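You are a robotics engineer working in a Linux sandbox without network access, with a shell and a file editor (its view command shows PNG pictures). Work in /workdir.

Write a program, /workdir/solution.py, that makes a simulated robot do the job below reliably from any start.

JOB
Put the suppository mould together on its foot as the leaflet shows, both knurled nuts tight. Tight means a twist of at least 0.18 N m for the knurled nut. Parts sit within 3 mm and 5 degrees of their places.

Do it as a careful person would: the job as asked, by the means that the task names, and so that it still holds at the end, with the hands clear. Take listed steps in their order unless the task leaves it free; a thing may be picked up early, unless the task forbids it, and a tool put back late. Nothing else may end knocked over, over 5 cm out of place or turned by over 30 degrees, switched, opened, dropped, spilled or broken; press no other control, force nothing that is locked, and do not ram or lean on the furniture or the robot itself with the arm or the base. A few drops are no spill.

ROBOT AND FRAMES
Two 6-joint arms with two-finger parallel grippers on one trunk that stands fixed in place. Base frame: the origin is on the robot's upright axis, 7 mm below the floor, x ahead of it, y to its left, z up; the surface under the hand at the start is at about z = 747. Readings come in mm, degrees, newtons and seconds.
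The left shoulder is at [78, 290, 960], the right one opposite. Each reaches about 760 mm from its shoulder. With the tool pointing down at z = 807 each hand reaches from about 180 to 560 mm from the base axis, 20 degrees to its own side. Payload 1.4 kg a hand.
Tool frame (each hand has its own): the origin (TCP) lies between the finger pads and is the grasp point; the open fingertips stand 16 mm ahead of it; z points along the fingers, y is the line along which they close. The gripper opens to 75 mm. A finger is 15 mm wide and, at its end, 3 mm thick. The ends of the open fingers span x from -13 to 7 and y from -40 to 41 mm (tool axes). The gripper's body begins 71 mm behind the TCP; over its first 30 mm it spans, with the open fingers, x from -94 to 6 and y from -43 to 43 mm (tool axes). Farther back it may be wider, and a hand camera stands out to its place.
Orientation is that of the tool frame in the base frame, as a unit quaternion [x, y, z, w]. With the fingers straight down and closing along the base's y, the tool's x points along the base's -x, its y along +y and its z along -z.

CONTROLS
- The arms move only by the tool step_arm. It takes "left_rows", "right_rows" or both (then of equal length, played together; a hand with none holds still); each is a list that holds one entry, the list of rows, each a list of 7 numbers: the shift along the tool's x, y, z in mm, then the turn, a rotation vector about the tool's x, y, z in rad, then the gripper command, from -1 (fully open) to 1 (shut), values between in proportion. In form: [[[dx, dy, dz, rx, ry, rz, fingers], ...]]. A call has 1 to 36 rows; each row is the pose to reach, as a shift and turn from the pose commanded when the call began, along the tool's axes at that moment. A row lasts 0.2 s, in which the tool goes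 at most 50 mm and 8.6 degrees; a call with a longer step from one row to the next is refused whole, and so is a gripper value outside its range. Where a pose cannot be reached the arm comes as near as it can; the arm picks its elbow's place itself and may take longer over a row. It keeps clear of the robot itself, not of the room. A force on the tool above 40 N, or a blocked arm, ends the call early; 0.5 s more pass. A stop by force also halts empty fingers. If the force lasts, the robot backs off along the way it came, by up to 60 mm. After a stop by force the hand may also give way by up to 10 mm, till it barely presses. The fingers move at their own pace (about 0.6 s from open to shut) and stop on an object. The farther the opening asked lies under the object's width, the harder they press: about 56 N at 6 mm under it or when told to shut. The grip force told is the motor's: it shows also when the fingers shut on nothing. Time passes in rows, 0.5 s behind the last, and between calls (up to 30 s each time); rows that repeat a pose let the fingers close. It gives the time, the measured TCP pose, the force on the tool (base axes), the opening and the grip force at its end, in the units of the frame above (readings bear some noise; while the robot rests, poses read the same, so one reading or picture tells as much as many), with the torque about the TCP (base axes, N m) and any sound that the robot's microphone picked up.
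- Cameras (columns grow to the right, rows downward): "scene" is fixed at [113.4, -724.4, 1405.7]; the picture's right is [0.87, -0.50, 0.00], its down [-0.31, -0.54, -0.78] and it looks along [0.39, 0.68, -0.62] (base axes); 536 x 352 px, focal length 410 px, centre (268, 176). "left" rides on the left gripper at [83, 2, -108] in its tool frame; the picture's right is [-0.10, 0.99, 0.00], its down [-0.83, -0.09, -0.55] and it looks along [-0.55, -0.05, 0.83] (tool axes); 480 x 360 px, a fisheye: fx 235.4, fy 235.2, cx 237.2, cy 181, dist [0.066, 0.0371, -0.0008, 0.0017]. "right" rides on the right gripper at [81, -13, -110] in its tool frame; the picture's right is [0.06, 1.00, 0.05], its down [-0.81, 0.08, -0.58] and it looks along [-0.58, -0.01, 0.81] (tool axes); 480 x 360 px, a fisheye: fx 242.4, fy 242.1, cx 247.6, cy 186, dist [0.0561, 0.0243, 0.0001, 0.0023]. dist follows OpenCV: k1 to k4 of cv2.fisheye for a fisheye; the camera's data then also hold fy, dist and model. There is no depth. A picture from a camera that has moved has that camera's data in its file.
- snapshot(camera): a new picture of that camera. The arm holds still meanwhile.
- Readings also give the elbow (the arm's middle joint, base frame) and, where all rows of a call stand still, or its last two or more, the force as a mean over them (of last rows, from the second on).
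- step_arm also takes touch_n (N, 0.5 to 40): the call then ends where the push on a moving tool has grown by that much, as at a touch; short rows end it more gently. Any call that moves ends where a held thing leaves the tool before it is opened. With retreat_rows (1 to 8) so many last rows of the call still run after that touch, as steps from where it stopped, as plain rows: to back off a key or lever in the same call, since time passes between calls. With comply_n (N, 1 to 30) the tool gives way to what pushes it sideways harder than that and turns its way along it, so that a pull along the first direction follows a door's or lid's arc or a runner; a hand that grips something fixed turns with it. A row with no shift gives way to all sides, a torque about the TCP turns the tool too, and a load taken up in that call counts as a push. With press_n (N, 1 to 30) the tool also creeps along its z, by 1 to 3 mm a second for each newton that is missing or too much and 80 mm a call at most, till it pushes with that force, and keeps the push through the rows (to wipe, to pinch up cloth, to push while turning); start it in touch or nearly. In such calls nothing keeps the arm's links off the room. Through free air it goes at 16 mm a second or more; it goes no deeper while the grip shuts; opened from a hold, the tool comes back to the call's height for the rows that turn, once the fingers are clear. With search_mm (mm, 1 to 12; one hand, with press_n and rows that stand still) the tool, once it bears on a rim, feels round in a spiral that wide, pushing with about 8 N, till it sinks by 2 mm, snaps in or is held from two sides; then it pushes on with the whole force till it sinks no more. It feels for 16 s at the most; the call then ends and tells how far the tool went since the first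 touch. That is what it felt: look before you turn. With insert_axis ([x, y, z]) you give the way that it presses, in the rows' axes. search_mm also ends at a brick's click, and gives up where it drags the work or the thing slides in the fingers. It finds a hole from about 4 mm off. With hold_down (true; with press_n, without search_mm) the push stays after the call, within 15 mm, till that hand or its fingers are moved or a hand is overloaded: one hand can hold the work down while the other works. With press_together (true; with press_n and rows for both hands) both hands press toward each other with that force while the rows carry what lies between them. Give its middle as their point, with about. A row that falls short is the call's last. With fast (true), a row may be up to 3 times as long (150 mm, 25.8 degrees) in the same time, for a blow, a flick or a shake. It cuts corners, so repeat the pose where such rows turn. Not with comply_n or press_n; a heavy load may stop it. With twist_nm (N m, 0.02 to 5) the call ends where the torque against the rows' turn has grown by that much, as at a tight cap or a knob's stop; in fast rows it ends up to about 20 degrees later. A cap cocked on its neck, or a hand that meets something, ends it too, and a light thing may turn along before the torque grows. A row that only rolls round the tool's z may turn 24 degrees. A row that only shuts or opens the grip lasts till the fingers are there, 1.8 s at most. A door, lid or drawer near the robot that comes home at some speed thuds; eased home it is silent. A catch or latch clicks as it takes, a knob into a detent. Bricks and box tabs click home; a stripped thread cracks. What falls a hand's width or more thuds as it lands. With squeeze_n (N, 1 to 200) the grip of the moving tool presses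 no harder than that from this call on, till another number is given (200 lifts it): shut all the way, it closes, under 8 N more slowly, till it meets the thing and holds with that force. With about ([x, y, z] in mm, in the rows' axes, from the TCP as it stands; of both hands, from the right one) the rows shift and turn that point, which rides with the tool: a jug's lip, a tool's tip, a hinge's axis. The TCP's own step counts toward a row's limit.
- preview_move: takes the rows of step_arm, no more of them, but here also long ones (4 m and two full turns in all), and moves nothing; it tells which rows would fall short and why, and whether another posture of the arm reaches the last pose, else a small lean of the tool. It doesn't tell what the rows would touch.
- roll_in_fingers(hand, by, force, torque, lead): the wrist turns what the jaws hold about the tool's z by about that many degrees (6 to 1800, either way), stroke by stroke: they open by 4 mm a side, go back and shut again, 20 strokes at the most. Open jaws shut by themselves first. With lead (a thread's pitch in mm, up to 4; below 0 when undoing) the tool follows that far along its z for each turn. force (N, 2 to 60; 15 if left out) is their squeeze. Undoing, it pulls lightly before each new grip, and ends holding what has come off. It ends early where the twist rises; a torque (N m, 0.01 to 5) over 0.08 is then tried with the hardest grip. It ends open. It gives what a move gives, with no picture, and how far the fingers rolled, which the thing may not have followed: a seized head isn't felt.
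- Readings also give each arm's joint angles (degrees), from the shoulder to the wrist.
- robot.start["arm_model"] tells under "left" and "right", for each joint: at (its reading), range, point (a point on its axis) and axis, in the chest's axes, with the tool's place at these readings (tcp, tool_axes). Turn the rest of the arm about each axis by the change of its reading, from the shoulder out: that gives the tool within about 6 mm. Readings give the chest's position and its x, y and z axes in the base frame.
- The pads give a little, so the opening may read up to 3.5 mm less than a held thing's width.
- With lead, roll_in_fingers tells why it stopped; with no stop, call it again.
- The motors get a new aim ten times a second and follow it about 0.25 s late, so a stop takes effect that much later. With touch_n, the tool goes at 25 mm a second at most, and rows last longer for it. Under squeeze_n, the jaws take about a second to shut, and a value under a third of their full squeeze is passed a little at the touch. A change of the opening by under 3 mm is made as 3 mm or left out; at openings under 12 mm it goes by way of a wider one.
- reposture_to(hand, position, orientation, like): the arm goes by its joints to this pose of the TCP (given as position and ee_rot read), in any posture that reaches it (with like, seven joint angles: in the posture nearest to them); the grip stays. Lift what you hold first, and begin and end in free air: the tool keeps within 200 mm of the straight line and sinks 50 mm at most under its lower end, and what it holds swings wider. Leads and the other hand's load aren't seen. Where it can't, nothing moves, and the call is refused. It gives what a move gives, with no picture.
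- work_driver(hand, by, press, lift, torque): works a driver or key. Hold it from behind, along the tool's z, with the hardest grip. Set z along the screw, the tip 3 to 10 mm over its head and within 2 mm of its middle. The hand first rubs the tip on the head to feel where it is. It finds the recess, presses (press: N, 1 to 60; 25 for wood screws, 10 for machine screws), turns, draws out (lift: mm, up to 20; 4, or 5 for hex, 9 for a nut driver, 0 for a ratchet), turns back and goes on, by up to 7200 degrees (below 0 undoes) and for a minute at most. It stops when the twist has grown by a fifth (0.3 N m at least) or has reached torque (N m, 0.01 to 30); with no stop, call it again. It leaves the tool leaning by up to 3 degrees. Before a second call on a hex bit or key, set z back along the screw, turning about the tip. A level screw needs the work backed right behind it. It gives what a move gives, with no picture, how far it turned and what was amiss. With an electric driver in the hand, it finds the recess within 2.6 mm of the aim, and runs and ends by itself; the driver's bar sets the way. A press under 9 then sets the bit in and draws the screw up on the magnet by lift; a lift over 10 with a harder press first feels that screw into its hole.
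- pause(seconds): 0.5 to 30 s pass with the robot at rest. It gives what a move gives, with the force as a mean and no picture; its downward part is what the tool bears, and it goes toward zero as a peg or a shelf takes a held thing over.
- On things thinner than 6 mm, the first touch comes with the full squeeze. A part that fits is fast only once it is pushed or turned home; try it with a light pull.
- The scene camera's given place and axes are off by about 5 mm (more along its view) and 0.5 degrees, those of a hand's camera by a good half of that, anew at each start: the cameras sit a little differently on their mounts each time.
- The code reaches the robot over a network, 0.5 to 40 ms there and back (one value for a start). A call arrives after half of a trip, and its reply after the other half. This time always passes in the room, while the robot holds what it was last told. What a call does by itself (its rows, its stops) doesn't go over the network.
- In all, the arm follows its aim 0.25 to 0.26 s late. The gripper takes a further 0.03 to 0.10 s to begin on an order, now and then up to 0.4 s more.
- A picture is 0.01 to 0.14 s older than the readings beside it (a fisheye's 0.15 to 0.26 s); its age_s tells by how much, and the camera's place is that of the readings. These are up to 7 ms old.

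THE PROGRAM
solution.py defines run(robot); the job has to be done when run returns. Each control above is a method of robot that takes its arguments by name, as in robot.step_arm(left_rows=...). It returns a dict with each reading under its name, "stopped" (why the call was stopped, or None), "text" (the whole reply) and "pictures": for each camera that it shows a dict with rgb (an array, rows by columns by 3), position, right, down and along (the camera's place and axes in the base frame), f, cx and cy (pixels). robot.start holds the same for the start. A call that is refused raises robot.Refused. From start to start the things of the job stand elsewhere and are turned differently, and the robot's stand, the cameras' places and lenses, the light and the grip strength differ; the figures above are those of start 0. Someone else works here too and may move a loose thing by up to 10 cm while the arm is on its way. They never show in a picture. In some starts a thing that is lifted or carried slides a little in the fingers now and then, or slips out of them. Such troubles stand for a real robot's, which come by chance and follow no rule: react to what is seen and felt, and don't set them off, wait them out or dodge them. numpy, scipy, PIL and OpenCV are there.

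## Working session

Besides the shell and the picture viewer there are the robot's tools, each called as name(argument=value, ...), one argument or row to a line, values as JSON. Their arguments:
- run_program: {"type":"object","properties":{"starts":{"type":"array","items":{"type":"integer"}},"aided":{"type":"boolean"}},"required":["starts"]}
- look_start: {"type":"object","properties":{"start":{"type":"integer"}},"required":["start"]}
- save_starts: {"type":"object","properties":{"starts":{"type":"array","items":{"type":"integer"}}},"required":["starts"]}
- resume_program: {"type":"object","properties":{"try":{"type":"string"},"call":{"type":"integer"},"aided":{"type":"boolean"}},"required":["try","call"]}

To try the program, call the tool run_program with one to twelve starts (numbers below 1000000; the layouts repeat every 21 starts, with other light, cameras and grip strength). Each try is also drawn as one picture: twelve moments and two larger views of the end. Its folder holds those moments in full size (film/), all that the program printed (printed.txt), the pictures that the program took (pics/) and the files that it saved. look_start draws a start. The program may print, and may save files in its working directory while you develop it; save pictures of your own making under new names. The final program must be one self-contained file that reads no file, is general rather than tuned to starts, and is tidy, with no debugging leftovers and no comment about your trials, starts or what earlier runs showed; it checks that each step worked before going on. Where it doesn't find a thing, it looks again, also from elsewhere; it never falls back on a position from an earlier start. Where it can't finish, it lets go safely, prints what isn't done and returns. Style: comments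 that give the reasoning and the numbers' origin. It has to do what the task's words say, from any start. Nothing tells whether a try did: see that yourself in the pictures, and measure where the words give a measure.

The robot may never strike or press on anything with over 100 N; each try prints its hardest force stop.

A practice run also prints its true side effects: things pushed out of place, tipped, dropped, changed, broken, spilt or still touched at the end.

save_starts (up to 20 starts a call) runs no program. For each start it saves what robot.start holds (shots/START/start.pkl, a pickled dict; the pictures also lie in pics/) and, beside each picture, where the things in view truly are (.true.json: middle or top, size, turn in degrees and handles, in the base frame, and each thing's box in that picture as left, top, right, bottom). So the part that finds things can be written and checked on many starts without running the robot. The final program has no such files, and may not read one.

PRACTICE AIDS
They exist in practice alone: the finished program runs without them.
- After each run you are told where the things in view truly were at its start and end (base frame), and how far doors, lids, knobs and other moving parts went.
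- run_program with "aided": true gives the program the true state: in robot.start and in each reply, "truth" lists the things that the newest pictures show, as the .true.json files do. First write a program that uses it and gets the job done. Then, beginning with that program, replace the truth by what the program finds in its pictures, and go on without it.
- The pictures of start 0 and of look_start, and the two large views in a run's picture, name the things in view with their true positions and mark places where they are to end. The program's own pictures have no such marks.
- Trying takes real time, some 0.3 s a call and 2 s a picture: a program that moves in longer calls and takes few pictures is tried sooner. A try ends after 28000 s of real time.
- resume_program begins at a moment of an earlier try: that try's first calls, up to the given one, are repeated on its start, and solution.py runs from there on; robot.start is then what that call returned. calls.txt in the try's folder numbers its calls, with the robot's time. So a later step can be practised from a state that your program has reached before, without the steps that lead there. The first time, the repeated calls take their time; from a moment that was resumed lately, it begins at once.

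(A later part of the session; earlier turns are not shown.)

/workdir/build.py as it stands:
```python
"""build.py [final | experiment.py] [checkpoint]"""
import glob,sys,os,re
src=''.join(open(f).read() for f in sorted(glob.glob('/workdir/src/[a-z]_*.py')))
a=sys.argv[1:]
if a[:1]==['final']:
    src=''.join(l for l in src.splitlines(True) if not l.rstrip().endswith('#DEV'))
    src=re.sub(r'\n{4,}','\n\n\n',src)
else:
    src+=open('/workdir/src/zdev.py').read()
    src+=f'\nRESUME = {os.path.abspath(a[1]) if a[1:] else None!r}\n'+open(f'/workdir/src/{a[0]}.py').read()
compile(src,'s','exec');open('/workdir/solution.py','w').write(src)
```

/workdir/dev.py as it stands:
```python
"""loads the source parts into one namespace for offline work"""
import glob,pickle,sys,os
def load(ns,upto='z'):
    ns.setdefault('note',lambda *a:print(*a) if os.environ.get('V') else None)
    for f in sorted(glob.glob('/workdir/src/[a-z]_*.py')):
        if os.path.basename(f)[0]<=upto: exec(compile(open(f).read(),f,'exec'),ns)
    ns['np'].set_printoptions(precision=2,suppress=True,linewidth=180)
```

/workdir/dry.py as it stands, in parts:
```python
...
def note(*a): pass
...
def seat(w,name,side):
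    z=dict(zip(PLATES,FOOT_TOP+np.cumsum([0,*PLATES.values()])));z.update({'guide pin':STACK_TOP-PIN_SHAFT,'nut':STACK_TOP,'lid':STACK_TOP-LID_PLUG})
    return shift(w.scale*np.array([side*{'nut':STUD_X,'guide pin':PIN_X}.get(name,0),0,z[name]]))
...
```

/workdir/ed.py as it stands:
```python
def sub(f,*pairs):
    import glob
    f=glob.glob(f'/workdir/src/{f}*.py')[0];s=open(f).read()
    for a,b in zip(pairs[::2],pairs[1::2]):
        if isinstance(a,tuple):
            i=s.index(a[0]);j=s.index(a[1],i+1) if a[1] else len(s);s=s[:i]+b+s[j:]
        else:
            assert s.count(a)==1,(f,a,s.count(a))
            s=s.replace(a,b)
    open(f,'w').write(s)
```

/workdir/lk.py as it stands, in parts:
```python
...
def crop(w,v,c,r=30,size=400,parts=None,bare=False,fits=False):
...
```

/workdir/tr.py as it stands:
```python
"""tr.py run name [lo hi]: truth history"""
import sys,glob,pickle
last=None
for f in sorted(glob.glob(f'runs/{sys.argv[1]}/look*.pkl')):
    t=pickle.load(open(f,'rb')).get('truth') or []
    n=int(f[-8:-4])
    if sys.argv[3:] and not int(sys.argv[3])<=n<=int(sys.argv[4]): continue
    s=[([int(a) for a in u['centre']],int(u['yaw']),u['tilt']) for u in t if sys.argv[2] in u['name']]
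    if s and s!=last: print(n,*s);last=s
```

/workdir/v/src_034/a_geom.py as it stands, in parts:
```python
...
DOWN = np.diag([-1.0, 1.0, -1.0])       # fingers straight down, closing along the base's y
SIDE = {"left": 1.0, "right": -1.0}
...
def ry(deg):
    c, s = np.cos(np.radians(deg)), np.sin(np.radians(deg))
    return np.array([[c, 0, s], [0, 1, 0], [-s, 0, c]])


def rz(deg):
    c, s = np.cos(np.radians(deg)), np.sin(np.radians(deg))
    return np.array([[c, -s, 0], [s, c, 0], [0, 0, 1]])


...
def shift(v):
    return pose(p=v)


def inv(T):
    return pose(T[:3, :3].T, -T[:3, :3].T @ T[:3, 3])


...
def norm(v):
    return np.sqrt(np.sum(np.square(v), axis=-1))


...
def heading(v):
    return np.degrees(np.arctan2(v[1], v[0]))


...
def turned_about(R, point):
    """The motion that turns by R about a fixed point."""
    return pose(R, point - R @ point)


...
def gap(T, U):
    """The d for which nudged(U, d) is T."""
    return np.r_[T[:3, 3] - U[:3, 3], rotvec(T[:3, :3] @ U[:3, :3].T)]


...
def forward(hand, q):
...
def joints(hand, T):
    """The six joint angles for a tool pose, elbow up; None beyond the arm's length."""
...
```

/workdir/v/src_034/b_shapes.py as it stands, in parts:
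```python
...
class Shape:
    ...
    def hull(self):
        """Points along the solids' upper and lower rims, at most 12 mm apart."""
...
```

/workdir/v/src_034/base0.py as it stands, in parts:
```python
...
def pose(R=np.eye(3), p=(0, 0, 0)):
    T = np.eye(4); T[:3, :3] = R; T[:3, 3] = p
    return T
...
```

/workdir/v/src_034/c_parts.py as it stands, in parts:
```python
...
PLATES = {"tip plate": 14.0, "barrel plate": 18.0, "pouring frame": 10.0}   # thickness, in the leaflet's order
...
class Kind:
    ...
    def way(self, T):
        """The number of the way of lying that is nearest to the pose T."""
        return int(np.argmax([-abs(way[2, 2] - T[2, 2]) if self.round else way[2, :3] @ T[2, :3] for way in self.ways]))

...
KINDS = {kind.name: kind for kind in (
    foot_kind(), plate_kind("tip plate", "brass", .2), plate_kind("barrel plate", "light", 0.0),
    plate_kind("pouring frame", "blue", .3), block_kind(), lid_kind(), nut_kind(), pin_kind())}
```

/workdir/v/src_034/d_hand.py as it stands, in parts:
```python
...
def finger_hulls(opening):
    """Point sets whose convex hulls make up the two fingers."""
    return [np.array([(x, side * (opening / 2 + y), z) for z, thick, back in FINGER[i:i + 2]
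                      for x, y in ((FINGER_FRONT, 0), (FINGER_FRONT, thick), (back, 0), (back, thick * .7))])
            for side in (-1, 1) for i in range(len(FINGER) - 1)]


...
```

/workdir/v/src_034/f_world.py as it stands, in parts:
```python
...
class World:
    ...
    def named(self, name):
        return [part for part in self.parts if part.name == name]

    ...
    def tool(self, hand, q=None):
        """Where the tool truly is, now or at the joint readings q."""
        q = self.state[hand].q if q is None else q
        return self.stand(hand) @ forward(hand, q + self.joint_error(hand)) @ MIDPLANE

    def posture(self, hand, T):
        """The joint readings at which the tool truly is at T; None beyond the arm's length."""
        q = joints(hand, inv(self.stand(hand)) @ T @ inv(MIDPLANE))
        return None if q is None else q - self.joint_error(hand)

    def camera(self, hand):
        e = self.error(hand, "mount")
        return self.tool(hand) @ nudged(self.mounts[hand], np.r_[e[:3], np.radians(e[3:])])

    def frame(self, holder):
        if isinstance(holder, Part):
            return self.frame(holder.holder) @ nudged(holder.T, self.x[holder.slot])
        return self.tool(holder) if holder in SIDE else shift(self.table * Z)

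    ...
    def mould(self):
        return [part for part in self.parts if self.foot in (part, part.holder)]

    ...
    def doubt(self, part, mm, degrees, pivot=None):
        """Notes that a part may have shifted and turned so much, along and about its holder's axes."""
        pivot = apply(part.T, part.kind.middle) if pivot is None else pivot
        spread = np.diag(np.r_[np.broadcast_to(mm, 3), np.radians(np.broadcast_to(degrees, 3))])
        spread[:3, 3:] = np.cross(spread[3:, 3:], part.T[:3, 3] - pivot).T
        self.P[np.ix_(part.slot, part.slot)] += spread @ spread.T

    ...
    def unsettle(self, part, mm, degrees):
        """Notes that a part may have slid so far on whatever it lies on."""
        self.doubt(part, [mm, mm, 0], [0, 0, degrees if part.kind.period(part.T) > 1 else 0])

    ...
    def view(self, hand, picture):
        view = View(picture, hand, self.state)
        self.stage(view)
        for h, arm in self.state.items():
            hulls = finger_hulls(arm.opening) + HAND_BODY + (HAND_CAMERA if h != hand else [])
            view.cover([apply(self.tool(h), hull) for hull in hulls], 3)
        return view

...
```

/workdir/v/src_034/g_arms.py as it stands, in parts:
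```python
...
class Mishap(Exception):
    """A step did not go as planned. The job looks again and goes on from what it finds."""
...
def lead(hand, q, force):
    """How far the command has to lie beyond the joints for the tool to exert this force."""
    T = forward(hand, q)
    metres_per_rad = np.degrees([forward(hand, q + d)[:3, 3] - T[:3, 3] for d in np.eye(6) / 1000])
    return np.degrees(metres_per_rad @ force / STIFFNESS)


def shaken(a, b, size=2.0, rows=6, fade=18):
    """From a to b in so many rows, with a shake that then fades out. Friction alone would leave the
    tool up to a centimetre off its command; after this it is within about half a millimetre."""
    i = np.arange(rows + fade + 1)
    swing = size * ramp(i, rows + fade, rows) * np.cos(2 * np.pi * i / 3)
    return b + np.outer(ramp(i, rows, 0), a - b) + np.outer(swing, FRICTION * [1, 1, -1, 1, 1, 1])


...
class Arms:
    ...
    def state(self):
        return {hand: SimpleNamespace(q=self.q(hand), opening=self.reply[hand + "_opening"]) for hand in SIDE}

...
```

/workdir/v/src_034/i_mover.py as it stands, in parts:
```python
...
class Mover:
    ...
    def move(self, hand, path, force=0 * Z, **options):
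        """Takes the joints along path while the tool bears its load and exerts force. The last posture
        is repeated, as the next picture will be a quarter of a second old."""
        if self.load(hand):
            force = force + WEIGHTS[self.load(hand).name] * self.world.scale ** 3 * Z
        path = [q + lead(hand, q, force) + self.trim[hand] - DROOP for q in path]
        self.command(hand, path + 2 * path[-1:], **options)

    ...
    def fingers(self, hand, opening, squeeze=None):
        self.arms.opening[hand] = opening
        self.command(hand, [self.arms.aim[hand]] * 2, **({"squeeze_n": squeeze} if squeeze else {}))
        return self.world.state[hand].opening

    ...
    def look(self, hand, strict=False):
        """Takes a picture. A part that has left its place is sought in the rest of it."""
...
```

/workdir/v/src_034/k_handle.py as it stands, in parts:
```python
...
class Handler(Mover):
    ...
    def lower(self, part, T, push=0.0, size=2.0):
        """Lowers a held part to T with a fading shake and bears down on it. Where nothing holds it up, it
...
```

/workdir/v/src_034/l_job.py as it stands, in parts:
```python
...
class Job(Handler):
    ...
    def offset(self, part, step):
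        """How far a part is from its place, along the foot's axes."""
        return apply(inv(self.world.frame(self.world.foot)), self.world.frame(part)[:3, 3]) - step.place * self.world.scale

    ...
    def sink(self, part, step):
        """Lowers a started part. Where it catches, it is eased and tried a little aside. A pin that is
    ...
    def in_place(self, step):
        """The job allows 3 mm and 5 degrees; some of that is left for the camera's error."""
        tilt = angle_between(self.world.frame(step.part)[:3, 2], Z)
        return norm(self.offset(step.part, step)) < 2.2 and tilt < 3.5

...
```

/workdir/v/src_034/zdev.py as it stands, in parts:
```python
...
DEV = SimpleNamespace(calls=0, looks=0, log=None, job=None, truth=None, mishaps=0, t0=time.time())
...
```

```bash
cd /workdir && python3 - <<'E'
from ed import sub
sub('d_',('@functools.cache\ndef finger_points','class FingerOutline'),
'''@functools.cache
def finger_points(opening):
    """Points over the fingers. Their backs, which the camera sees only in part, are taken to run straight to the body's corner."""
    hulls = np.array(finger_hulls(opening))
    backs = [np.linspace((-17, side * opening / 2, 2), (-94, side * (opening / 2 + out), -64), 10) for side in (-1, 1) for out in (0, 20)]
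    return np.unique(np.round(np.vstack([(hulls[:, :, None] + hulls[:, None, 1::2]).reshape(-1, 3) / 2, *backs]), 1), axis=0)


''')
sub('f_','''        elif part.holder is self.foot:
            self.doubt(part, [.5, .5, 4], [1.5, 1.5, .3])
        else:
            self.unsettle(part, 5, 10)
''','''        elif part.holder == "table":
            self.unsettle(part, 5, 10)
        elif part.name not in PLATES or part is self.mould()[-1]:
            self.doubt(part, [.5, .5, 4], [1.5, 1.5, .3])
''',
'for needed in (.88, .72):','for needed in (.88, .56):',
'needed - .12 * (needed < .8 and (part.holder in SIDE or part.kind.round)):','needed - .06 * part.kind.round:',
'''        view.camera = self.camera(view.hand)

    def reconsider''','''        if self.foot in view.missed and any(part in view.seen for part in self.mould()):
            view.seen[self.foot] = view.missed.pop(self.foot)
        view.camera = self.camera(view.hand)

    def reconsider''')
sub('k_','else .45) < .7 - .1 * min(self.setbacks, 3):','else .45) < .56 - .04 * min(self.setbacks, 4):',
'''within=1.2, tries=3, size=1.5)
''','''within=1.2, tries=3, size=1.5)
        if norm(gap(world.frame(part) @ T, world.tool(hand))[:3]) > 6:
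            raise Mishap(f"the hand does not get down to the {part.name}")
''',
('    def lower(','        d = gap(self.world.frame(part), T)'),
'''    def lower(self, part, T, push=0.0, size=2.0):
        """Lowers a held part to T with a fading shake and bears down on it. Where nothing holds it up, it sinks
        some 4 mm more for each newton; a stiffer posture pushes harder for the same. Gives how far above T it ends."""
        hand = part.holder
        q = self.posture(hand, T @ inv(part.T))
        give = (forward(hand, q + lead(hand, q, Z)) - forward(hand, q))[2, 3]
        self.move(hand, shaken(self.arms.q(hand), q, size), -push * np.clip(3.5 / give, 1, 2.5) * Z)
''',
'''self.arms.reply[hand + "_ft_force"])''','''self.arms.reply[hand + "_ft_force"], give)''',
'''world.doubt(part, 0, [0, 0, 6], apply''','''world.doubt(part, 0, [0, 0, 6], apply''')
sub('j_',('def dragged','class Planner'),
'''def dragged(kind, T, point, way):
    """Where a thing on the mat ends up when a point of it is moved by way. Friction acts at about 0.6 of a
    plate's half-length, and farther out under the foot, which stands on its corners."""
    spread = (.8 if kind.name == "foot" else .6) * kind.hull[:, 0].max()
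    for _ in range(4):
        r = T[:3, :3] @ point * [1, 1, 0]
        turn = (r[0] * way[1] - r[1] * way[0]) / 4 / (spread ** 2 + r @ r)
        T = shift(way / 4) @ turned_about(rz(np.degrees(turn)), T[:3, 3] + r) @ T
    return T


''')
sub('l_',('    def sink','    def leave'),
'''    def sink(self, part, step):
        """Lowers a started part. Where it catches, it is eased and tried a little aside. A pin that is
        held aslant would jam, so it is left to slide the last bit by itself."""
        rest, catches = 9 if part.name == "guide pin" and part.grip.way == 0 else 0, 0
        while catches < (2 if rest else 6) and self.offset(part, step)[2] > 1.5 * (1 + rest):
            height = max(self.offset(part, step)[2] - 16, rest)
            short = self.lower(part, self.seat(part, step, height * Z), 2.0)
            if short > (8 if height else 1.5):
                aside, catches = rz(90 + 137 * catches) @ X, catches + 1
                note("  caught", height, short)  #DEV
                self.lower(part, self.seat(part, step, aside + (height + short + 2) * Z), -1.0)
                self.look(part.holder)
                self.lower(part, self.seat(part, step, (1 + catches) * aside + height * Z), 2.0, 3.0)

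''',
'if wanted and self.setbacks % 3 != 2 else []','if wanted and not self.detour else []',
'''        for part in parts:
            if plan := planner.carry''','''        for part in parts * (not self.detour):
            if plan := planner.carry''',
'''if part.holder == "table"]
        fittings''','''if part.holder == "table"][::-1 if self.setbacks > 3 else 1]
        fittings''',
'if part.name == "nut" and self.setbacks % 3 < 2:','if part.name == "nut" and not self.detour:',
('        elif part.name == "nut":\n            self.setbacks += 1','            take = self.best'),
'''        elif part.name == "nut":
            return
        elif self.in_place(step):
            step.done = True
        else:
''',
'''                upset, self.planner.whim = False, min(max(self.setbacks - 1, 0), 3)
''','''                self.detour, self.planner.whim = upset and self.setbacks % 2 == 0, np.clip(self.setbacks - 1, 0, 3)
                upset = False
''',
'''till they are needed
''','''till they are needed
        self.detour = False         # after every second mishap the direct way is not simply tried again
''')
E
python3 build.py x0; export OMP_NUM_THREADS=1 OPENBLAS_NUM_THREADS=1
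python3 - <<'E'
from dev import *
load(globals(),'j')
k=KINDS['barrel plate']
T=pose(rz(105),[739,-303,0]);U=dragged(k,T,np.array([41.6,-22.9,18]),np.array([-38.65,-10.3,0]));print(U[:2,3],heading(U[:3,0]),'true 700 -321 128')
T=pose(rz(128),[700,-321,0]);U=dragged(k,T,np.array([0,-22.9,18]),np.array([-31.5,-24.7,0]));print(U[:2,3],heading(U[:3,0]),'true 664 -356 135')
for r in (250,300,380,450,520):
    o=[]
    for turn,lean in ((0,0),(90,0),(0,53),(90,53),(0,30),(0,-30)):
        q=joints('right',pose(rz(turn)@ry(-lean)@DOWN,[60+r,-300,830]))
        o.append(np.nan if q is None else (forward('right',q+lead('right',q,Z))-forward('right',q))[2,3])
    print(r,np.array(o))
E
(python3 dry.py 0 1 2 3 4 5 6 7 8 9 > v/a.txt 2>&1 & python3 dry.py 10 11 12 13 14 15 16 17 18 19 20 > v/b.txt 2>&1; wait); cat v/a.txt v/b.txt | awk '{print $1,$2,NF, ($0~/STUCK|LOOP|NO FIT|Error/)?$0:""}' | tr '\n' ';'
```

```text
[ 715.96 -314.49] 123.97452514175887 true 700 -321 128
[ 668.49 -345.69] 127.97148681623293 true 664 -356 135
250 [1.19 1.31 4.75 2.03 2.32 3.21]
300 [1.54 1.67 4.89 2.36 2.62 3.56]
380 [2.27 2.4  5.59 3.07 3.33  nan]
450 [3.04 3.19 6.45 3.87 4.14  nan]
520 [ nan 4.06 7.49  nan 5.1   nan]
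0 11s 36 ;1 19s 39 ;2 33s 43 ;3 19s 37 ;4 15s 39 ;5 26s 38 ;6 15s 36 ;7 22s 37 ;8 11s 35 ;9 18s 37 ;10 22s 42 ;11 7s 32 ;12 13s 34 ;13 10s 33 ;14 19s 38 ;15 1s 29 ;16 34s 35 ;17 8s 33 ;18 12s 36 ;19 21s 37 ;20 23s 42 ;
```

```bash
cd /workdir && python3 - <<'E'
from lk import *
ims=[]
for c in (586,590,595,600,605,610):
    w,v=look('034_start2',c);h=v.hand;q=w.state[h].q;p=[p for p in w.parts if p.holder==h][0]
    print(c,q,(forward(h,q+lead(h,q,Z))-forward(h,q))[:3,3]);ims.append(crop(w,v,w.frame(p)[:3,3],16,230,[w.named('pouring frame')[0]]))
cv2.imwrite('v/m.png',np.hstack(ims))
E
python3 tr.py 034_start2 "guide" 580 617 | cut -c1-90
```

```text
586 [ -3.37   3.34 141.08  -6.56  51.68 -36.01] [3.68 0.68 4.46]
590 [ -3.11   5.55 142.4  -10.44  52.72 -35.14] [3.79 0.67 4.42]
595 [ -2.39   5.42 143.19 -11.59  53.97 -34.15] [3.87 0.68 4.45]
600 [ -2.42   5.67 143.25 -12.1   54.09 -33.18] [3.86 0.68 4.45]
605 [ -1.98   5.33 143.48 -12.31  55.26 -32.5 ] [3.93 0.68 4.49]
610 [ -2.03   5.6  143.79 -13.09  55.63 -31.78] [3.95 0.67 4.49]
581 ([406, -7, 741], -92, 84) ([422, -236, 853], 148, 1)
586 ([406, -7, 741], -92, 84) ([418, -233, 834], 148, 1)
590 ([406, -7, 741], -92, 84) ([419, -235, 823], 147, 2)
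595 ([406, -7, 741], -92, 84) ([417, -232, 820], 146, 2)
600 ([406, -7, 741], -92, 84) ([418, -232, 820], 145, 2)
605 ([406, -7, 741], -92, 84) ([418, -232, 819], 145, 2)
610 ([406, -7, 741], -92, 84) ([418, -232, 817], 144, 1)
617 ([406, -7, 741], -92, 84) ([418, -232, 784], 144, 0)
```

View /workdir/v/m.png

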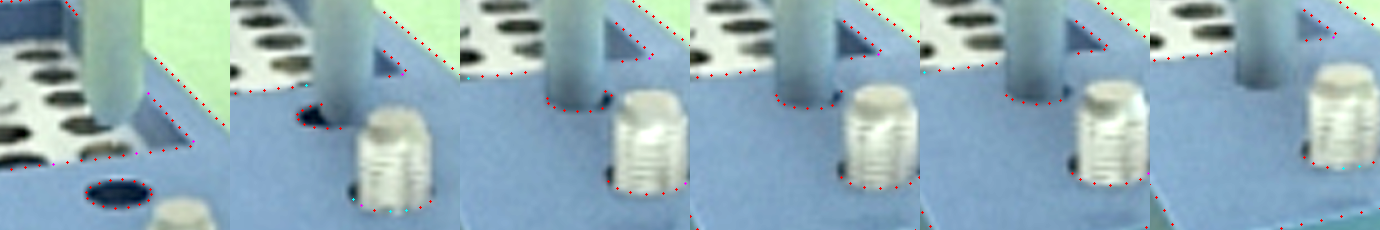

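```bash
cd /workdir && python3 - <<'E'
from ed import sub
sub('l_',('            aim = rz(137 * attempt)','            self.look(hand)\n            offset'),
'''            aim, depth = rz(137 * attempt) @ X * .8 * np.sqrt(max(attempt - 1, 0)), 0
            for push in (0.0, 1.0, 2.0) if part.name == "nut" else (1.0, 2.2, 3.5):
                depth = max(0, depth - self.lower(part, self.seat(part, step, aim + correction + (mouth - depth) * Z), push))
                if depth > 5:
                    break
''')
E
python3 build.py x0
```

```text
(no output)
```

run_program(
  starts=[43,46,47,48,50,52,53,55,56,58,59,60],
  aided=true,
)

```text
start 43: the program did not end by itself; ended at 147 s after 54 calls; force stops 0; side effects: sm lid is still touched; picture: runs/035_start43/film.png
truly, at the start (base frame, mm): tip plate middle [409.0, -367.0, 746.0], turned 97.0 degrees; barrel plate middle [560.0, 231.0, 748.0], turned -138.0 degrees; pouring frame middle [326.0, 46.0, 744.0], turned 117.0 degrees; guide pin middle [419.0, -158.0, 745.0], turned 64.0 degrees; guide pin middle [482.0, -229.0, 745.0], turned 93.0 degrees; dust lid middle [557.0, -309.0, 752.0], turned 79.0 degrees; knurled nut middle [684.0, -165.0, 754.0], turned -68.0 degrees; knurled nut middle [659.0, 62.0, 754.0], turned -148.0 degrees; pin block middle [484.0, -39.0, 756.0], turned -72.0 degrees; mould foot middle [606.0, -113.0, 774.0], turned -96.0 degrees
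truly, at the end (base frame, mm): tip plate middle [409.0, -367.0, 746.0], turned 97.0 degrees; barrel plate middle [560.0, 231.0, 748.0], turned -138.0 degrees; pouring frame middle [326.0, 46.0, 744.0], turned 117.0 degrees; guide pin middle [419.0, -158.0, 745.0], turned 64.0 degrees; guide pin middle [482.0, -229.0, 745.0], turned 93.0 degrees; dust lid middle [345.0, -556.0, 787.0], turned 60.0 degrees; knurled nut middle [684.0, -165.0, 754.0], turned -68.0 degrees; knurled nut middle [659.0, 62.0, 754.0], turned -148.0 degrees

start 46: the program ran to its end; ended at 2302 s after 750 calls; force stops 0; side effects: none; picture: runs/035_start46/film.png
truly, at the start (base frame, mm): tip plate middle [353.0, 313.0, 749.0], turned -13.0 degrees; barrel plate middle [657.0, -100.0, 751.0], turned 76.0 degrees; pouring frame middle [568.0, 332.0, 747.0], turned -25.0 degrees; guide pin middle [457.0, -174.0, 748.0], turned 108.0 degrees; guide pin middle [331.0, 113.0, 748.0], turned 102.0 degrees; dust lid middle [489.0, -255.0, 755.0], turned -17.0 degrees; knurled nut middle [431.0, -75.0, 756.0], turned -172.0 degrees; knurled nut middle [518.0, -175.0, 756.0], turned 158.0 degrees; pin block middle [439.0, 86.0, 785.0], turned 104.0 degrees; mould foot middle [550.0, 93.0, 774.0], turned -90.0 degrees
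truly, at the end (base frame, mm): tip plate middle [465.0, 238.0, 765.0], turned 100.0 degrees; barrel plate middle [465.0, 238.0, 780.0], turned 100.0 degrees; pouring frame middle [465.0, 238.0, 794.0], turned -80.0 degrees; guide pin middle [456.0, 289.0, 787.0], turned 31.0 degrees; guide pin middle [475.0, 187.0, 787.0], turned 85.0 degrees; dust lid middle [465.0, 238.0, 805.0], turned -80.0 degrees; knurled nut middle [478.0, 164.0, 812.0], turned 11.0 degrees; knurled nut middle [451.0, 311.0, 812.0], turned 91.0 degrees; mould foot middle [465.0, 238.0, 774.0], turned -80.0 degrees; pin block middle [439.0, 86.0, 785.0], turned 104.0 degrees
The mould is together and both nuts are tight.
3052 0

start 47: the program ran to its end; ended at 1263 s after 438 calls; force stops 0; side effects: none; picture: runs/035_start47/film.png
truly, at the start (base frame, mm): tip plate middle [374.0, -188.0, 739.0], turned -170.0 degrees; barrel plate middle [429.0, 267.0, 741.0], turned -88.0 degrees; pouring frame middle [596.0, 181.0, 737.0], turned 94.0 degrees; guide pin middle [348.0, 37.0, 739.0], turned 101.0 degrees; guide pin middle [427.0, -269.0, 739.0], turned 8.0 degrees; dust lid middle [576.0, -303.0, 745.0], turned 112.0 degrees; knurled nut middle [398.0, -38.0, 747.0], turned 133.0 degrees; knurled nut middle [393.0, -111.0, 747.0], turned 148.0 degrees; pin block middle [466.0, -10.0, 778.0], turned 111.0 degrees; mould foot middle [600.0, -100.0, 767.0], turned -71.0 degrees
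truly, at the end (base frame, mm): tip plate middle [474.0, -233.0, 757.0], turned -91.0 degrees; barrel plate middle [474.0, -232.0, 773.0], turned -91.0 degrees; pouring frame middle [192.0, -45.0, 737.0], turned 91.0 degrees; guide pin middle [348.0, 37.0, 739.0], turned 101.0 degrees; guide pin middle [317.0, -41.0, 739.0], turned -118.0 degrees; dust lid middle [392.0, -460.0, 745.0], turned 0.0 degrees; knurled nut middle [398.0, -38.0, 747.0], turned 133.0 degrees; knurled nut middle [393.0, -111.0, 747.0], turned 148.0 degrees
Giving up: no free way for the left arm.
Not done: pouring frame, guide pin, guide pin, nut, nut, lid.
1535 10

start 48: the program ran to its end; ended at 2060 s after 693 calls; force stops 0; side effects: none; picture: runs/035_start48/film.png
truly, at the start (base frame, mm): tip plate middle [604.0, 127.0, 751.0], turned 103.0 degrees; barrel plate middle [608.0, -360.0, 753.0], turned 100.0 degrees; pouring frame middle [411.0, 212.0, 750.0], turned -27.0 degrees; guide pin middle [469.0, -138.0, 751.0], turned -162.0 degrees; guide pin middle [435.0, -276.0, 751.0], turned -170.0 degrees; dust lid middle [381.0, -120.0, 757.0], turned 93.0 degrees; knurled nut middle [380.0, -247.0, 759.0], turned -30.0 degrees; knurled nut middle [448.0, -412.0, 759.0], turned -151.0 degrees; pin block middle [443.0, -31.0, 761.0], turned -70.0 degrees; mould foot middle [570.0, -134.0, 777.0], turned -121.0 degrees
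truly, at the end (base frame, mm): tip plate middle [459.0, -246.0, 768.0], turned -103.0 degrees; barrel plate middle [460.0, -246.0, 783.0], turned -103.0 degrees; pouring frame middle [460.0, -246.0, 797.0], turned 77.0 degrees; guide pin middle [448.0, -297.0, 790.0], turned 152.0 degrees; guide pin middle [471.0, -195.0, 790.0], turned 62.0 degrees; dust lid middle [460.0, -245.0, 808.0], turned 77.0 degrees; knurled nut middle [443.0, -319.0, 815.0], turned 160.0 degrees; knurled nut middle [476.0, -172.0, 815.0], turned 146.0 degrees; mould foot middle [460.0, -246.0, 777.0], turned -103.0 degrees
The mould is together and both nuts are tight.
2709 1

start 50: the program ran to its end; ended at 1778 s after 604 calls; force stops 0; side effects: none; picture: runs/035_start50/film.png
truly, at the start (base frame, mm): tip plate middle [475.0, 134.0, 740.0], turned 178.0 degrees; barrel plate middle [581.0, -443.0, 742.0], turned -63.0 degrees; pouring frame middle [654.0, 65.0, 738.0], turned -89.0 degrees; guide pin middle [325.0, -26.0, 739.0], turned 133.0 degrees; guide pin middle [608.0, -287.0, 739.0], turned -67.0 degrees; dust lid middle [331.0, -315.0, 746.0], turned 158.0 degrees; knurled nut middle [399.0, -152.0, 748.0], turned 31.0 degrees; knurled nut middle [321.0, -81.0, 748.0], turned 129.0 degrees; pin block middle [411.0, 31.0, 750.0], turned -44.0 degrees; mould foot middle [522.0, -133.0, 768.0], turned -104.0 degrees
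truly, at the end (base frame, mm): tip plate middle [460.0, -182.0, 758.0], turned -85.0 degrees; barrel plate middle [459.0, -181.0, 775.0], turned 95.0 degrees; pouring frame middle [459.0, -181.0, 789.0], turned -85.0 degrees; guide pin middle [454.0, -124.0, 782.0], turned -22.0 degrees; guide pin middle [464.0, -238.0, 782.0], turned 39.0 degrees; dust lid middle [459.0, -182.0, 802.0], turned -85.0 degrees; knurled nut middle [466.0, -264.0, 810.0], turned -30.0 degrees; knurled nut middle [452.0, -99.0, 810.0], turned 156.0 degrees; mould foot middle [459.0, -182.0, 768.0], turned -85.0 degrees
The mould is together and both nuts are tight.
2522 0

start 52: the program ran to its end; ended at 2712 s after 862 calls; force stops 0; side effects: none; picture: runs/035_start52/film.png
truly, at the start (base frame, mm): tip plate middle [365.0, 239.0, 745.0], turned 13.0 degrees; barrel plate middle [685.0, 47.0, 747.0], turned 100.0 degrees; pouring frame middle [574.0, 356.0, 743.0], turned -82.0 degrees; guide pin middle [543.0, -140.0, 745.0], turned -122.0 degrees; guide pin middle [466.0, 365.0, 745.0], turned -117.0 degrees; dust lid middle [668.0, -164.0, 751.0], turned -70.0 degrees; knurled nut middle [335.0, -61.0, 753.0], turned -62.0 degrees; knurled nut middle [590.0, -207.0, 753.0], turned -55.0 degrees; pin block middle [491.0, 42.0, 761.0], turned -79.0 degrees
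truly, at the end (base frame, mm): tip plate middle [466.0, 203.0, 763.0], turned -87.0 degrees; barrel plate middle [466.0, 203.0, 779.0], turned 93.0 degrees; pouring frame middle [466.0, 202.0, 793.0], turned 93.0 degrees; guide pin middle [468.0, 147.0, 786.0], turned 106.0 degrees; guide pin middle [463.0, 258.0, 786.0], turned -16.0 degrees; dust lid middle [466.0, 202.0, 806.0], turned 93.0 degrees; knurled nut middle [469.0, 123.0, 813.0], turned 44.0 degrees; knurled nut middle [462.0, 282.0, 813.0], turned -101.0 degrees; mould foot middle [466.0, 203.0, 773.0], turned -87.0 degrees
The mould is together and both nuts are tight.
3285 4

start 53: the program ran to its end; ended at 1544 s after 514 calls; force stops 0; side effects: none; picture: runs/035_start53/film.png
truly, at the start (base frame, mm): tip plate middle [444.0, 160.0, 744.0], turned -113.0 degrees; barrel plate middle [509.0, -525.0, 746.0], turned -34.0 degrees; pouring frame middle [570.0, 228.0, 742.0], turned 86.0 degrees; guide pin middle [369.0, 125.0, 744.0], turned -13.0 degrees; guide pin middle [603.0, 54.0, 744.0], turned 170.0 degrees; dust lid middle [483.0, -387.0, 750.0], turned 151.0 degrees; knurled nut middle [310.0, -454.0, 752.0], turned -79.0 degrees; knurled nut middle [410.0, -311.0, 752.0], turned -17.0 degrees; pin block middle [432.0, -72.0, 754.0], turned -93.0 degrees; mould foot middle [528.0, -165.0, 771.0], turned -132.0 degrees
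truly, at the end (base frame, mm): tip plate middle [435.0, -195.0, 761.0], turned -157.0 degrees; barrel plate middle [435.0, -195.0, 777.0], turned 23.0 degrees; pouring frame middle [435.0, -195.0, 791.0], turned 23.0 degrees; guide pin middle [386.0, -215.0, 784.0], turned 4.0 degrees; guide pin middle [485.0, -174.0, 784.0], turned 9.0 degrees; dust lid middle [436.0, -195.0, 802.0], turned -157.0 degrees; knurled nut middle [507.0, -165.0, 810.0], turned 133.0 degrees; knurled nut middle [365.0, -225.0, 810.0], turned -114.0 degrees; mould foot middle [436.0, -195.0, 771.0], turned -157.0 degrees
The mould is together and both nuts are tight.
2260 0

start 55: the program ran to its end; ended at 2187 s after 670 calls; force stops 0; side effects: none; picture: runs/035_start55/film.png
truly, at the start (base frame, mm): tip plate middle [572.0, 146.0, 744.0], turned -161.0 degrees; barrel plate middle [580.0, -392.0, 746.0], turned -93.0 degrees; pouring frame middle [381.0, 140.0, 742.0], turned 27.0 degrees; guide pin middle [631.0, -247.0, 744.0], turned 122.0 degrees; guide pin middle [399.0, -105.0, 744.0], turned -84.0 degrees; dust lid middle [362.0, -259.0, 750.0], turned 145.0 degrees; knurled nut middle [535.0, -271.0, 751.0], turned -97.0 degrees; knurled nut middle [529.0, -348.0, 751.0], turned -94.0 degrees; pin block middle [463.0, 31.0, 754.0], turned -140.0 degrees; mould foot middle [530.0, -119.0, 770.0], turned -98.0 degrees; wash bottle middle [665.0, -627.0, 845.0], turned -104.0 degrees
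truly, at the end (base frame, mm): tip plate middle [467.0, -212.0, 760.0], turned -90.0 degrees; barrel plate middle [467.0, -212.0, 776.0], turned -90.0 degrees; pouring frame middle [467.0, -211.0, 789.0], turned -90.0 degrees; guide pin middle [631.0, -247.0, 744.0], turned 122.0 degrees; guide pin middle [467.0, -264.0, 783.0], turned 30.0 degrees; dust lid middle [360.0, -261.0, 750.0], turned 144.0 degrees; knurled nut middle [426.0, -418.0, 751.0], turned -96.0 degrees; knurled nut middle [529.0, -348.0, 751.0], turned -94.0 degrees; mould foot middle [467.0, -212.0, 770.0], turned -90.0 degrees
Giving up: there is no way to get at the guide pin.
Not done: guide pin, nut, nut, lid.
2564 20

start 56: the program ran to its end; ended at 1960 s after 653 calls; force stops 0; side effects: none; picture: runs/035_start56/film.png
truly, at the start (base frame, mm): tip plate middle [687.0, -373.0, 744.0], turned -91.0 degrees; barrel plate middle [316.0, 254.0, 746.0], turned -17.0 degrees; pouring frame middle [523.0, 347.0, 742.0], turned -159.0 degrees; guide pin middle [288.0, 3.0, 744.0], turned 35.0 degrees; guide pin middle [491.0, -229.0, 744.0], turned -38.0 degrees; dust lid middle [486.0, -351.0, 750.0], turned -44.0 degrees; knurled nut middle [469.0, -151.0, 752.0], turned -145.0 degrees; knurled nut middle [387.0, -215.0, 752.0], turned -132.0 degrees; pin block middle [447.0, 103.0, 755.0], turned -77.0 degrees; mould foot middle [567.0, -41.0, 772.0], turned -93.0 degrees
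truly, at the end (base frame, mm): tip plate middle [461.0, -150.0, 762.0], turned -85.0 degrees; barrel plate middle [461.0, -149.0, 779.0], turned -85.0 degrees; pouring frame middle [461.0, -149.0, 793.0], turned 95.0 degrees; guide pin middle [465.0, -206.0, 786.0], turned 71.0 degrees; guide pin middle [456.0, -93.0, 786.0], turned 24.0 degrees; dust lid middle [461.0, -149.0, 806.0], turned 95.0 degrees; knurled nut middle [454.0, -68.0, 813.0], turned -174.0 degrees; knurled nut middle [467.0, -230.0, 813.0], turned -69.0 degrees; mould foot middle [461.0, -149.0, 772.0], turned -86.0 degrees; pin block middle [447.0, 103.0, 755.0], turned -77.0 degrees
The mould is together and both nuts are tight.
2660 0

start 58: the program did not end by itself; ended at 94 s after 42 calls; force stops 0; side effects: none; picture: runs/035_start58/film.png
truly, at the start (base frame, mm): tip plate middle [599.0, -192.0, 746.0], turned 119.0 degrees; barrel plate middle [391.0, 265.0, 748.0], turned -134.0 degrees; pouring frame middle [564.0, 306.0, 744.0], turned 95.0 degrees; guide pin middle [461.0, 79.0, 745.0], turned -41.0 degrees; guide pin middle [509.0, 251.0, 745.0], turned -158.0 degrees; dust lid middle [431.0, -133.0, 752.0], turned -19.0 degrees; knurled nut middle [407.0, 10.0, 753.0], turned -21.0 degrees; knurled nut middle [349.0, 108.0, 753.0], turned -39.0 degrees; pin block middle [418.0, 154.0, 756.0], turned -82.0 degrees; mould foot middle [534.0, 66.0, 772.0], turned -101.0 degrees
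truly, at the end (base frame, mm): tip plate middle [599.0, -192.0, 746.0], turned 119.0 degrees; barrel plate middle [391.0, 265.0, 748.0], turned -134.0 degrees; pouring frame middle [564.0, 306.0, 744.0], turned 95.0 degrees; guide pin middle [461.0, 79.0, 745.0], turned -41.0 degrees; guide pin middle [509.0, 251.0, 745.0], turned -158.0 degrees; dust lid middle [431.0, -133.0, 752.0], turned -19.0 degrees; knurled nut middle [407.0, 10.0, 753.0], turned -21.0 degrees; knurled nut middle [349.0, 108.0, 753.0], turned -39.0 degrees; pin block middle [418.0, 154.0, 756.0], turned -82.0 degrees

start 59: the program ran to its end; ended at 1682 s after 578 calls; force stops 0; side effects: none; picture: runs/035_start59/film.png
truly, at the start (base frame, mm): tip plate middle [674.0, -98.0, 752.0], turned 85.0 degrees; barrel plate middle [627.0, -378.0, 753.0], turned 122.0 degrees; pouring frame middle [400.0, 169.0, 750.0], turned -160.0 degrees; guide pin middle [619.0, 65.0, 751.0], turned -138.0 degrees; guide pin middle [580.0, 185.0, 751.0], turned -60.0 degrees; dust lid middle [496.0, -351.0, 757.0], turned -174.0 degrees; knurled nut middle [426.0, -296.0, 759.0], turned 101.0 degrees; knurled nut middle [500.0, -514.0, 759.0], turned -141.0 degrees; mould foot middle [537.0, -158.0, 778.0], turned -107.0 degrees; pin block middle [430.0, -29.0, 761.0], turned -30.0 degrees
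truly, at the end (base frame, mm): tip plate middle [482.0, -185.0, 768.0], turned 105.0 degrees; barrel plate middle [481.0, -185.0, 784.0], turned -75.0 degrees; pouring frame middle [481.0, -184.0, 797.0], turned -75.0 degrees; guide pin middle [496.0, -236.0, 791.0], turned 31.0 degrees; guide pin middle [468.0, -134.0, 791.0], turned 26.0 degrees; dust lid middle [481.0, -184.0, 809.0], turned -75.0 degrees; knurled nut middle [501.0, -258.0, 816.0], turned -19.0 degrees; knurled nut middle [461.0, -111.0, 816.0], turned 158.0 degrees; mould foot middle [481.0, -185.0, 778.0], turned -75.0 degrees
The mould is together and both nuts are tight.
2421 1

start 60: the program ran to its end; ended at 2478 s after 810 calls; force stops 0; side effects: none; picture: runs/035_start60/film.png
truly, at the start (base frame, mm): tip plate middle [531.0, 333.0, 755.0], turned 148.0 degrees; barrel plate middle [376.0, 370.0, 757.0], turned -83.0 degrees; pouring frame middle [632.0, -283.0, 753.0], turned -111.0 degrees; guide pin middle [330.0, 138.0, 755.0], turned -167.0 degrees; guide pin middle [375.0, 2.0, 755.0], turned 36.0 degrees; dust lid middle [450.0, 41.0, 761.0], turned 128.0 degrees; knurled nut middle [367.0, 67.0, 763.0], turned 3.0 degrees; knurled nut middle [493.0, -120.0, 763.0], turned -15.0 degrees; pin block middle [405.0, 189.0, 765.0], turned -86.0 degrees; mould foot middle [567.0, 84.0, 782.0], turned -68.0 degrees
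truly, at the end (base frame, mm): tip plate middle [483.0, 336.0, 772.0], turned 99.0 degrees; barrel plate middle [482.0, 337.0, 789.0], turned -81.0 degrees; pouring frame middle [482.0, 337.0, 803.0], turned -81.0 degrees; guide pin middle [492.0, 282.0, 796.0], turned 51.0 degrees; guide pin middle [474.0, 390.0, 796.0], turned 33.0 degrees; dust lid middle [482.0, 336.0, 815.0], turned 99.0 degrees; knurled nut middle [495.0, 258.0, 823.0], turned -101.0 degrees; knurled nut middle [469.0, 414.0, 823.0], turned 84.0 degrees; mould foot middle [482.0, 336.0, 782.0], turned -81.0 degrees; pin block middle [405.0, 189.0, 765.0], turned -86.0 degrees
The mould is together and both nuts are tight.
3210 1
```

```bash
cd /workdir; for s in 43 58; do echo "== $s"; cat runs/035_start$s/printed.txt | tail -5; tail -4 runs/035_start$s/notes.txt | cut -c1-150; tail -2 runs/035_start$s/calls.txt; ls -la --time-style=full-iso runs/035_start$s | head -12; done; df -h . /tmp | cat; free -m; du -sh runs; cat /sys/fs/cgroup/memory.max /sys/fs/cgroup/memory.events 2>/dev/null
```

```text
== 43
50   look r lid:1.00/0.6/1.1 guid:0.88/1.0/1.5
50   in hand [0.33 0.06 0.44] [-0.03  0.13  0.26]
52   look r lid:1.00/0.6/0.9 guid:0.86/1.0/1.0
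52 set down lid [ 340.   -560.    732.34]
53 147.2 s step_arm
54 147.2 s snapshot
total 4280
drwxr-xr-x  4 agent agent    4096 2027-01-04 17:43:20.210128363 +0000 .
drwxr-xr-x 79 agent agent    4096 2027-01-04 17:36:42.262113818 +0000 ..
-rw-r--r--  1 agent agent    1031 1970-01-01 00:00:00.000000000 +0000 calls.txt
-rw-r--r--  1 agent agent 1858567 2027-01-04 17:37:11.017036678 +0000 ck42.pkl
drwxr-xr-x  2 agent agent    4096 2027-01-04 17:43:19.690128344 +0000 film
-rw-r--r--  1 agent agent 1485243 1970-01-01 00:00:00.000000000 +0000 film.png
-rw-r--r--  1 agent agent   59487 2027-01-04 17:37:36.232841795 +0000 look0044.jpg
-rw-r--r--  1 agent agent  160959 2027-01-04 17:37:35.928432613 +0000 look0044.pkl
-rw-r--r--  1 agent agent   58597 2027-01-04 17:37:41.249513016 +0000 look0046.jpg
-rw-r--r--  1 agent agent  160115 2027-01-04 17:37:40.921270405 +0000 look0046.pkl
-rw-r--r--  1 agent agent   55803 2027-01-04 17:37:48.721546480 +0000 look0050.jpg
== 58
41 86.0 s snapshot
42 93.8 s step_arm
total 1624
drwxr-xr-x  4 agent agent    4096 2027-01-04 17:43:24.682128526 +0000 .
drwxr-xr-x 79 agent agent    4096 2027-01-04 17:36:42.262113818 +0000 ..
-rw-r--r--  1 agent agent     791 1970-01-01 00:00:00.000000000 +0000 calls.txt
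drwxr-xr-x  2 agent agent    4096 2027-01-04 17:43:24.326128513 +0000 film
-rw-r--r--  1 agent agent 1521102 1970-01-01 00:00:00.000000000 +0000 film.png
drwxr-xr-x  2 agent agent    4096 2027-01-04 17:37:46.953951136 +0000 pics
-rw-r--r--  1 agent agent       0 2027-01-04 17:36:36.042799132 +0000 printed.txt
-rw-r--r--  1 agent agent  115975 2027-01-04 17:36:35.758113580 +0000 solution.py
Filesystem      Size  Used Avail Use% Mounted on
/dev/vda        252G  7.2G   74G   9% /
/dev/vda        252G  7.2G   74G   9% /
               total        used        free      shared  buff/cache   available
Mem:            3984         376        3486          13         356        3608
Swap:              0           0           0
3.3G	runstail: cannot open 'runs/035_start58/notes.txt' for reading: No such file or directory
```

```bash
cd /workdir && cat > m.sh <<'E'
#!/bin/bash
for R in runs/$1_start*; do echo "== $R"; grep -E "MISHAP|SOUND|GONE|seek|sighting|caught|engage [2-9]|Error${2:+|$2}" $R/notes.txt | cut -c1-110 | sed 's/np.float64//; s/  */ /g' | uniq -f1 -c | sed 's/^ *1 //'| head -${3:-14}; done
E
chmod +x m.sh; ./m.sh 035
```

```text
== runs/035_start43
== runs/035_start46
218 caught 23.22 10.79
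284 caught 11.10 13.15
288 caught 8.16 15.96
292 caught 7.57 16.26
383 engage 2 [ 0.06 -0.8 ] [ -0.41 0.08 -11.62] 1.09
== runs/035_start47
287 caught 25.25 14.98
369 GONE pouring frame table [193.97 -46.35 -0.02] 0
369 MISHAP the pouring frame has been moved
374 MISHAP no free way for the left arm
378 GONE pouring frame None [193.92 -46.31 -0.02] 0
378 seek pouring frame [193.92 -46.31 -0.02]
378 MISHAP no free way for the left arm
381 seek pouring frame [193.92 -46.31 -0.02]
381 MISHAP no free way for the left arm
384 seek pouring frame [193.92 -46.31 -0.02]
384 MISHAP no free way for the left arm
387 seek pouring frame [193.92 -46.31 -0.02]
390 sighting ((0.69), array([194.11, -46.09, 730.85]), 0, 247)
393 sighting None
== runs/035_start48
212 caught 23.07 14.39
641 MISHAP the right arm stopped: stopped in row 13 (right hand): the held thing left the tool; the commanded 
== runs/035_start50
174 caught 11.79 10.97
255 caught 0 7.08
== runs/035_start52
254 caught 26.63 13.93
307 MISHAP the barrel plate is not where it was
311 GONE barrel plate table [592.23 62.88 0.02] 0
366 caught 12.68 9.99
414 MISHAP the right arm stopped: stopped in row 4 (right hand): the held thing left the tool; the commanded p
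418 seek guide pin [ 422.2 -153.33 32.41]
421 sighting ((0.83), array([ 429.31, -109.48, 743.69]), 0, 240)
652 GONE nut table [297.51 -76.77 14.5 ] 1
652 MISHAP the nut has been moved
841 MISHAP the lid has turned in the fingers
== runs/035_start53
== runs/035_start55
129 GONE tip plate None [566.42 143.72 0.06] 0
129 MISHAP the tip plate has been moved
131 seek tip plate [566.42 143.72 0.06]
133 sighting ((1.0), array([609.94, 77.82, 738.91]), 0, 268)
216 MISHAP the right arm stopped: stopped in row 23 (right hand): the held thing left the tool; the commanded 
220 GONE guide pin None [ 417.43 -104.61 3.29] 0
220 seek pouring frame [461.7 -74.71 86.71]
224 sighting None
227 sighting ((0.8), array([451.94, -58.8 , 737.4 ]), 0, 352)
227 seek guide pin [ 417.43 -104.61 3.29]
      3 230 sighting None
240 sighting ((0.64), array([ 375.12, -108.4 , 786.99]), 1, 319)
242 sighting ((0.44), array([377.93, -65.69, 740.51]), 0, 214)
245 sighting None
== runs/035_start56
252 caught 30.72 10.02
== runs/035_start58
== runs/035_start59
201 engage 2 [ 0.06 -0.8 ] [-0.23 0.79 -6.78] 0.64
558 MISHAP the lid has turned in the fingers
== runs/035_start60
242 GONE tip plate table [407.83 588.57 0. ] 0
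242 MISHAP the tip plate has been moved
300 caught 14.17 11.46
304 caught 9.59 15.72grep: runs/035_start58/notes.txt: No such file or directory
```

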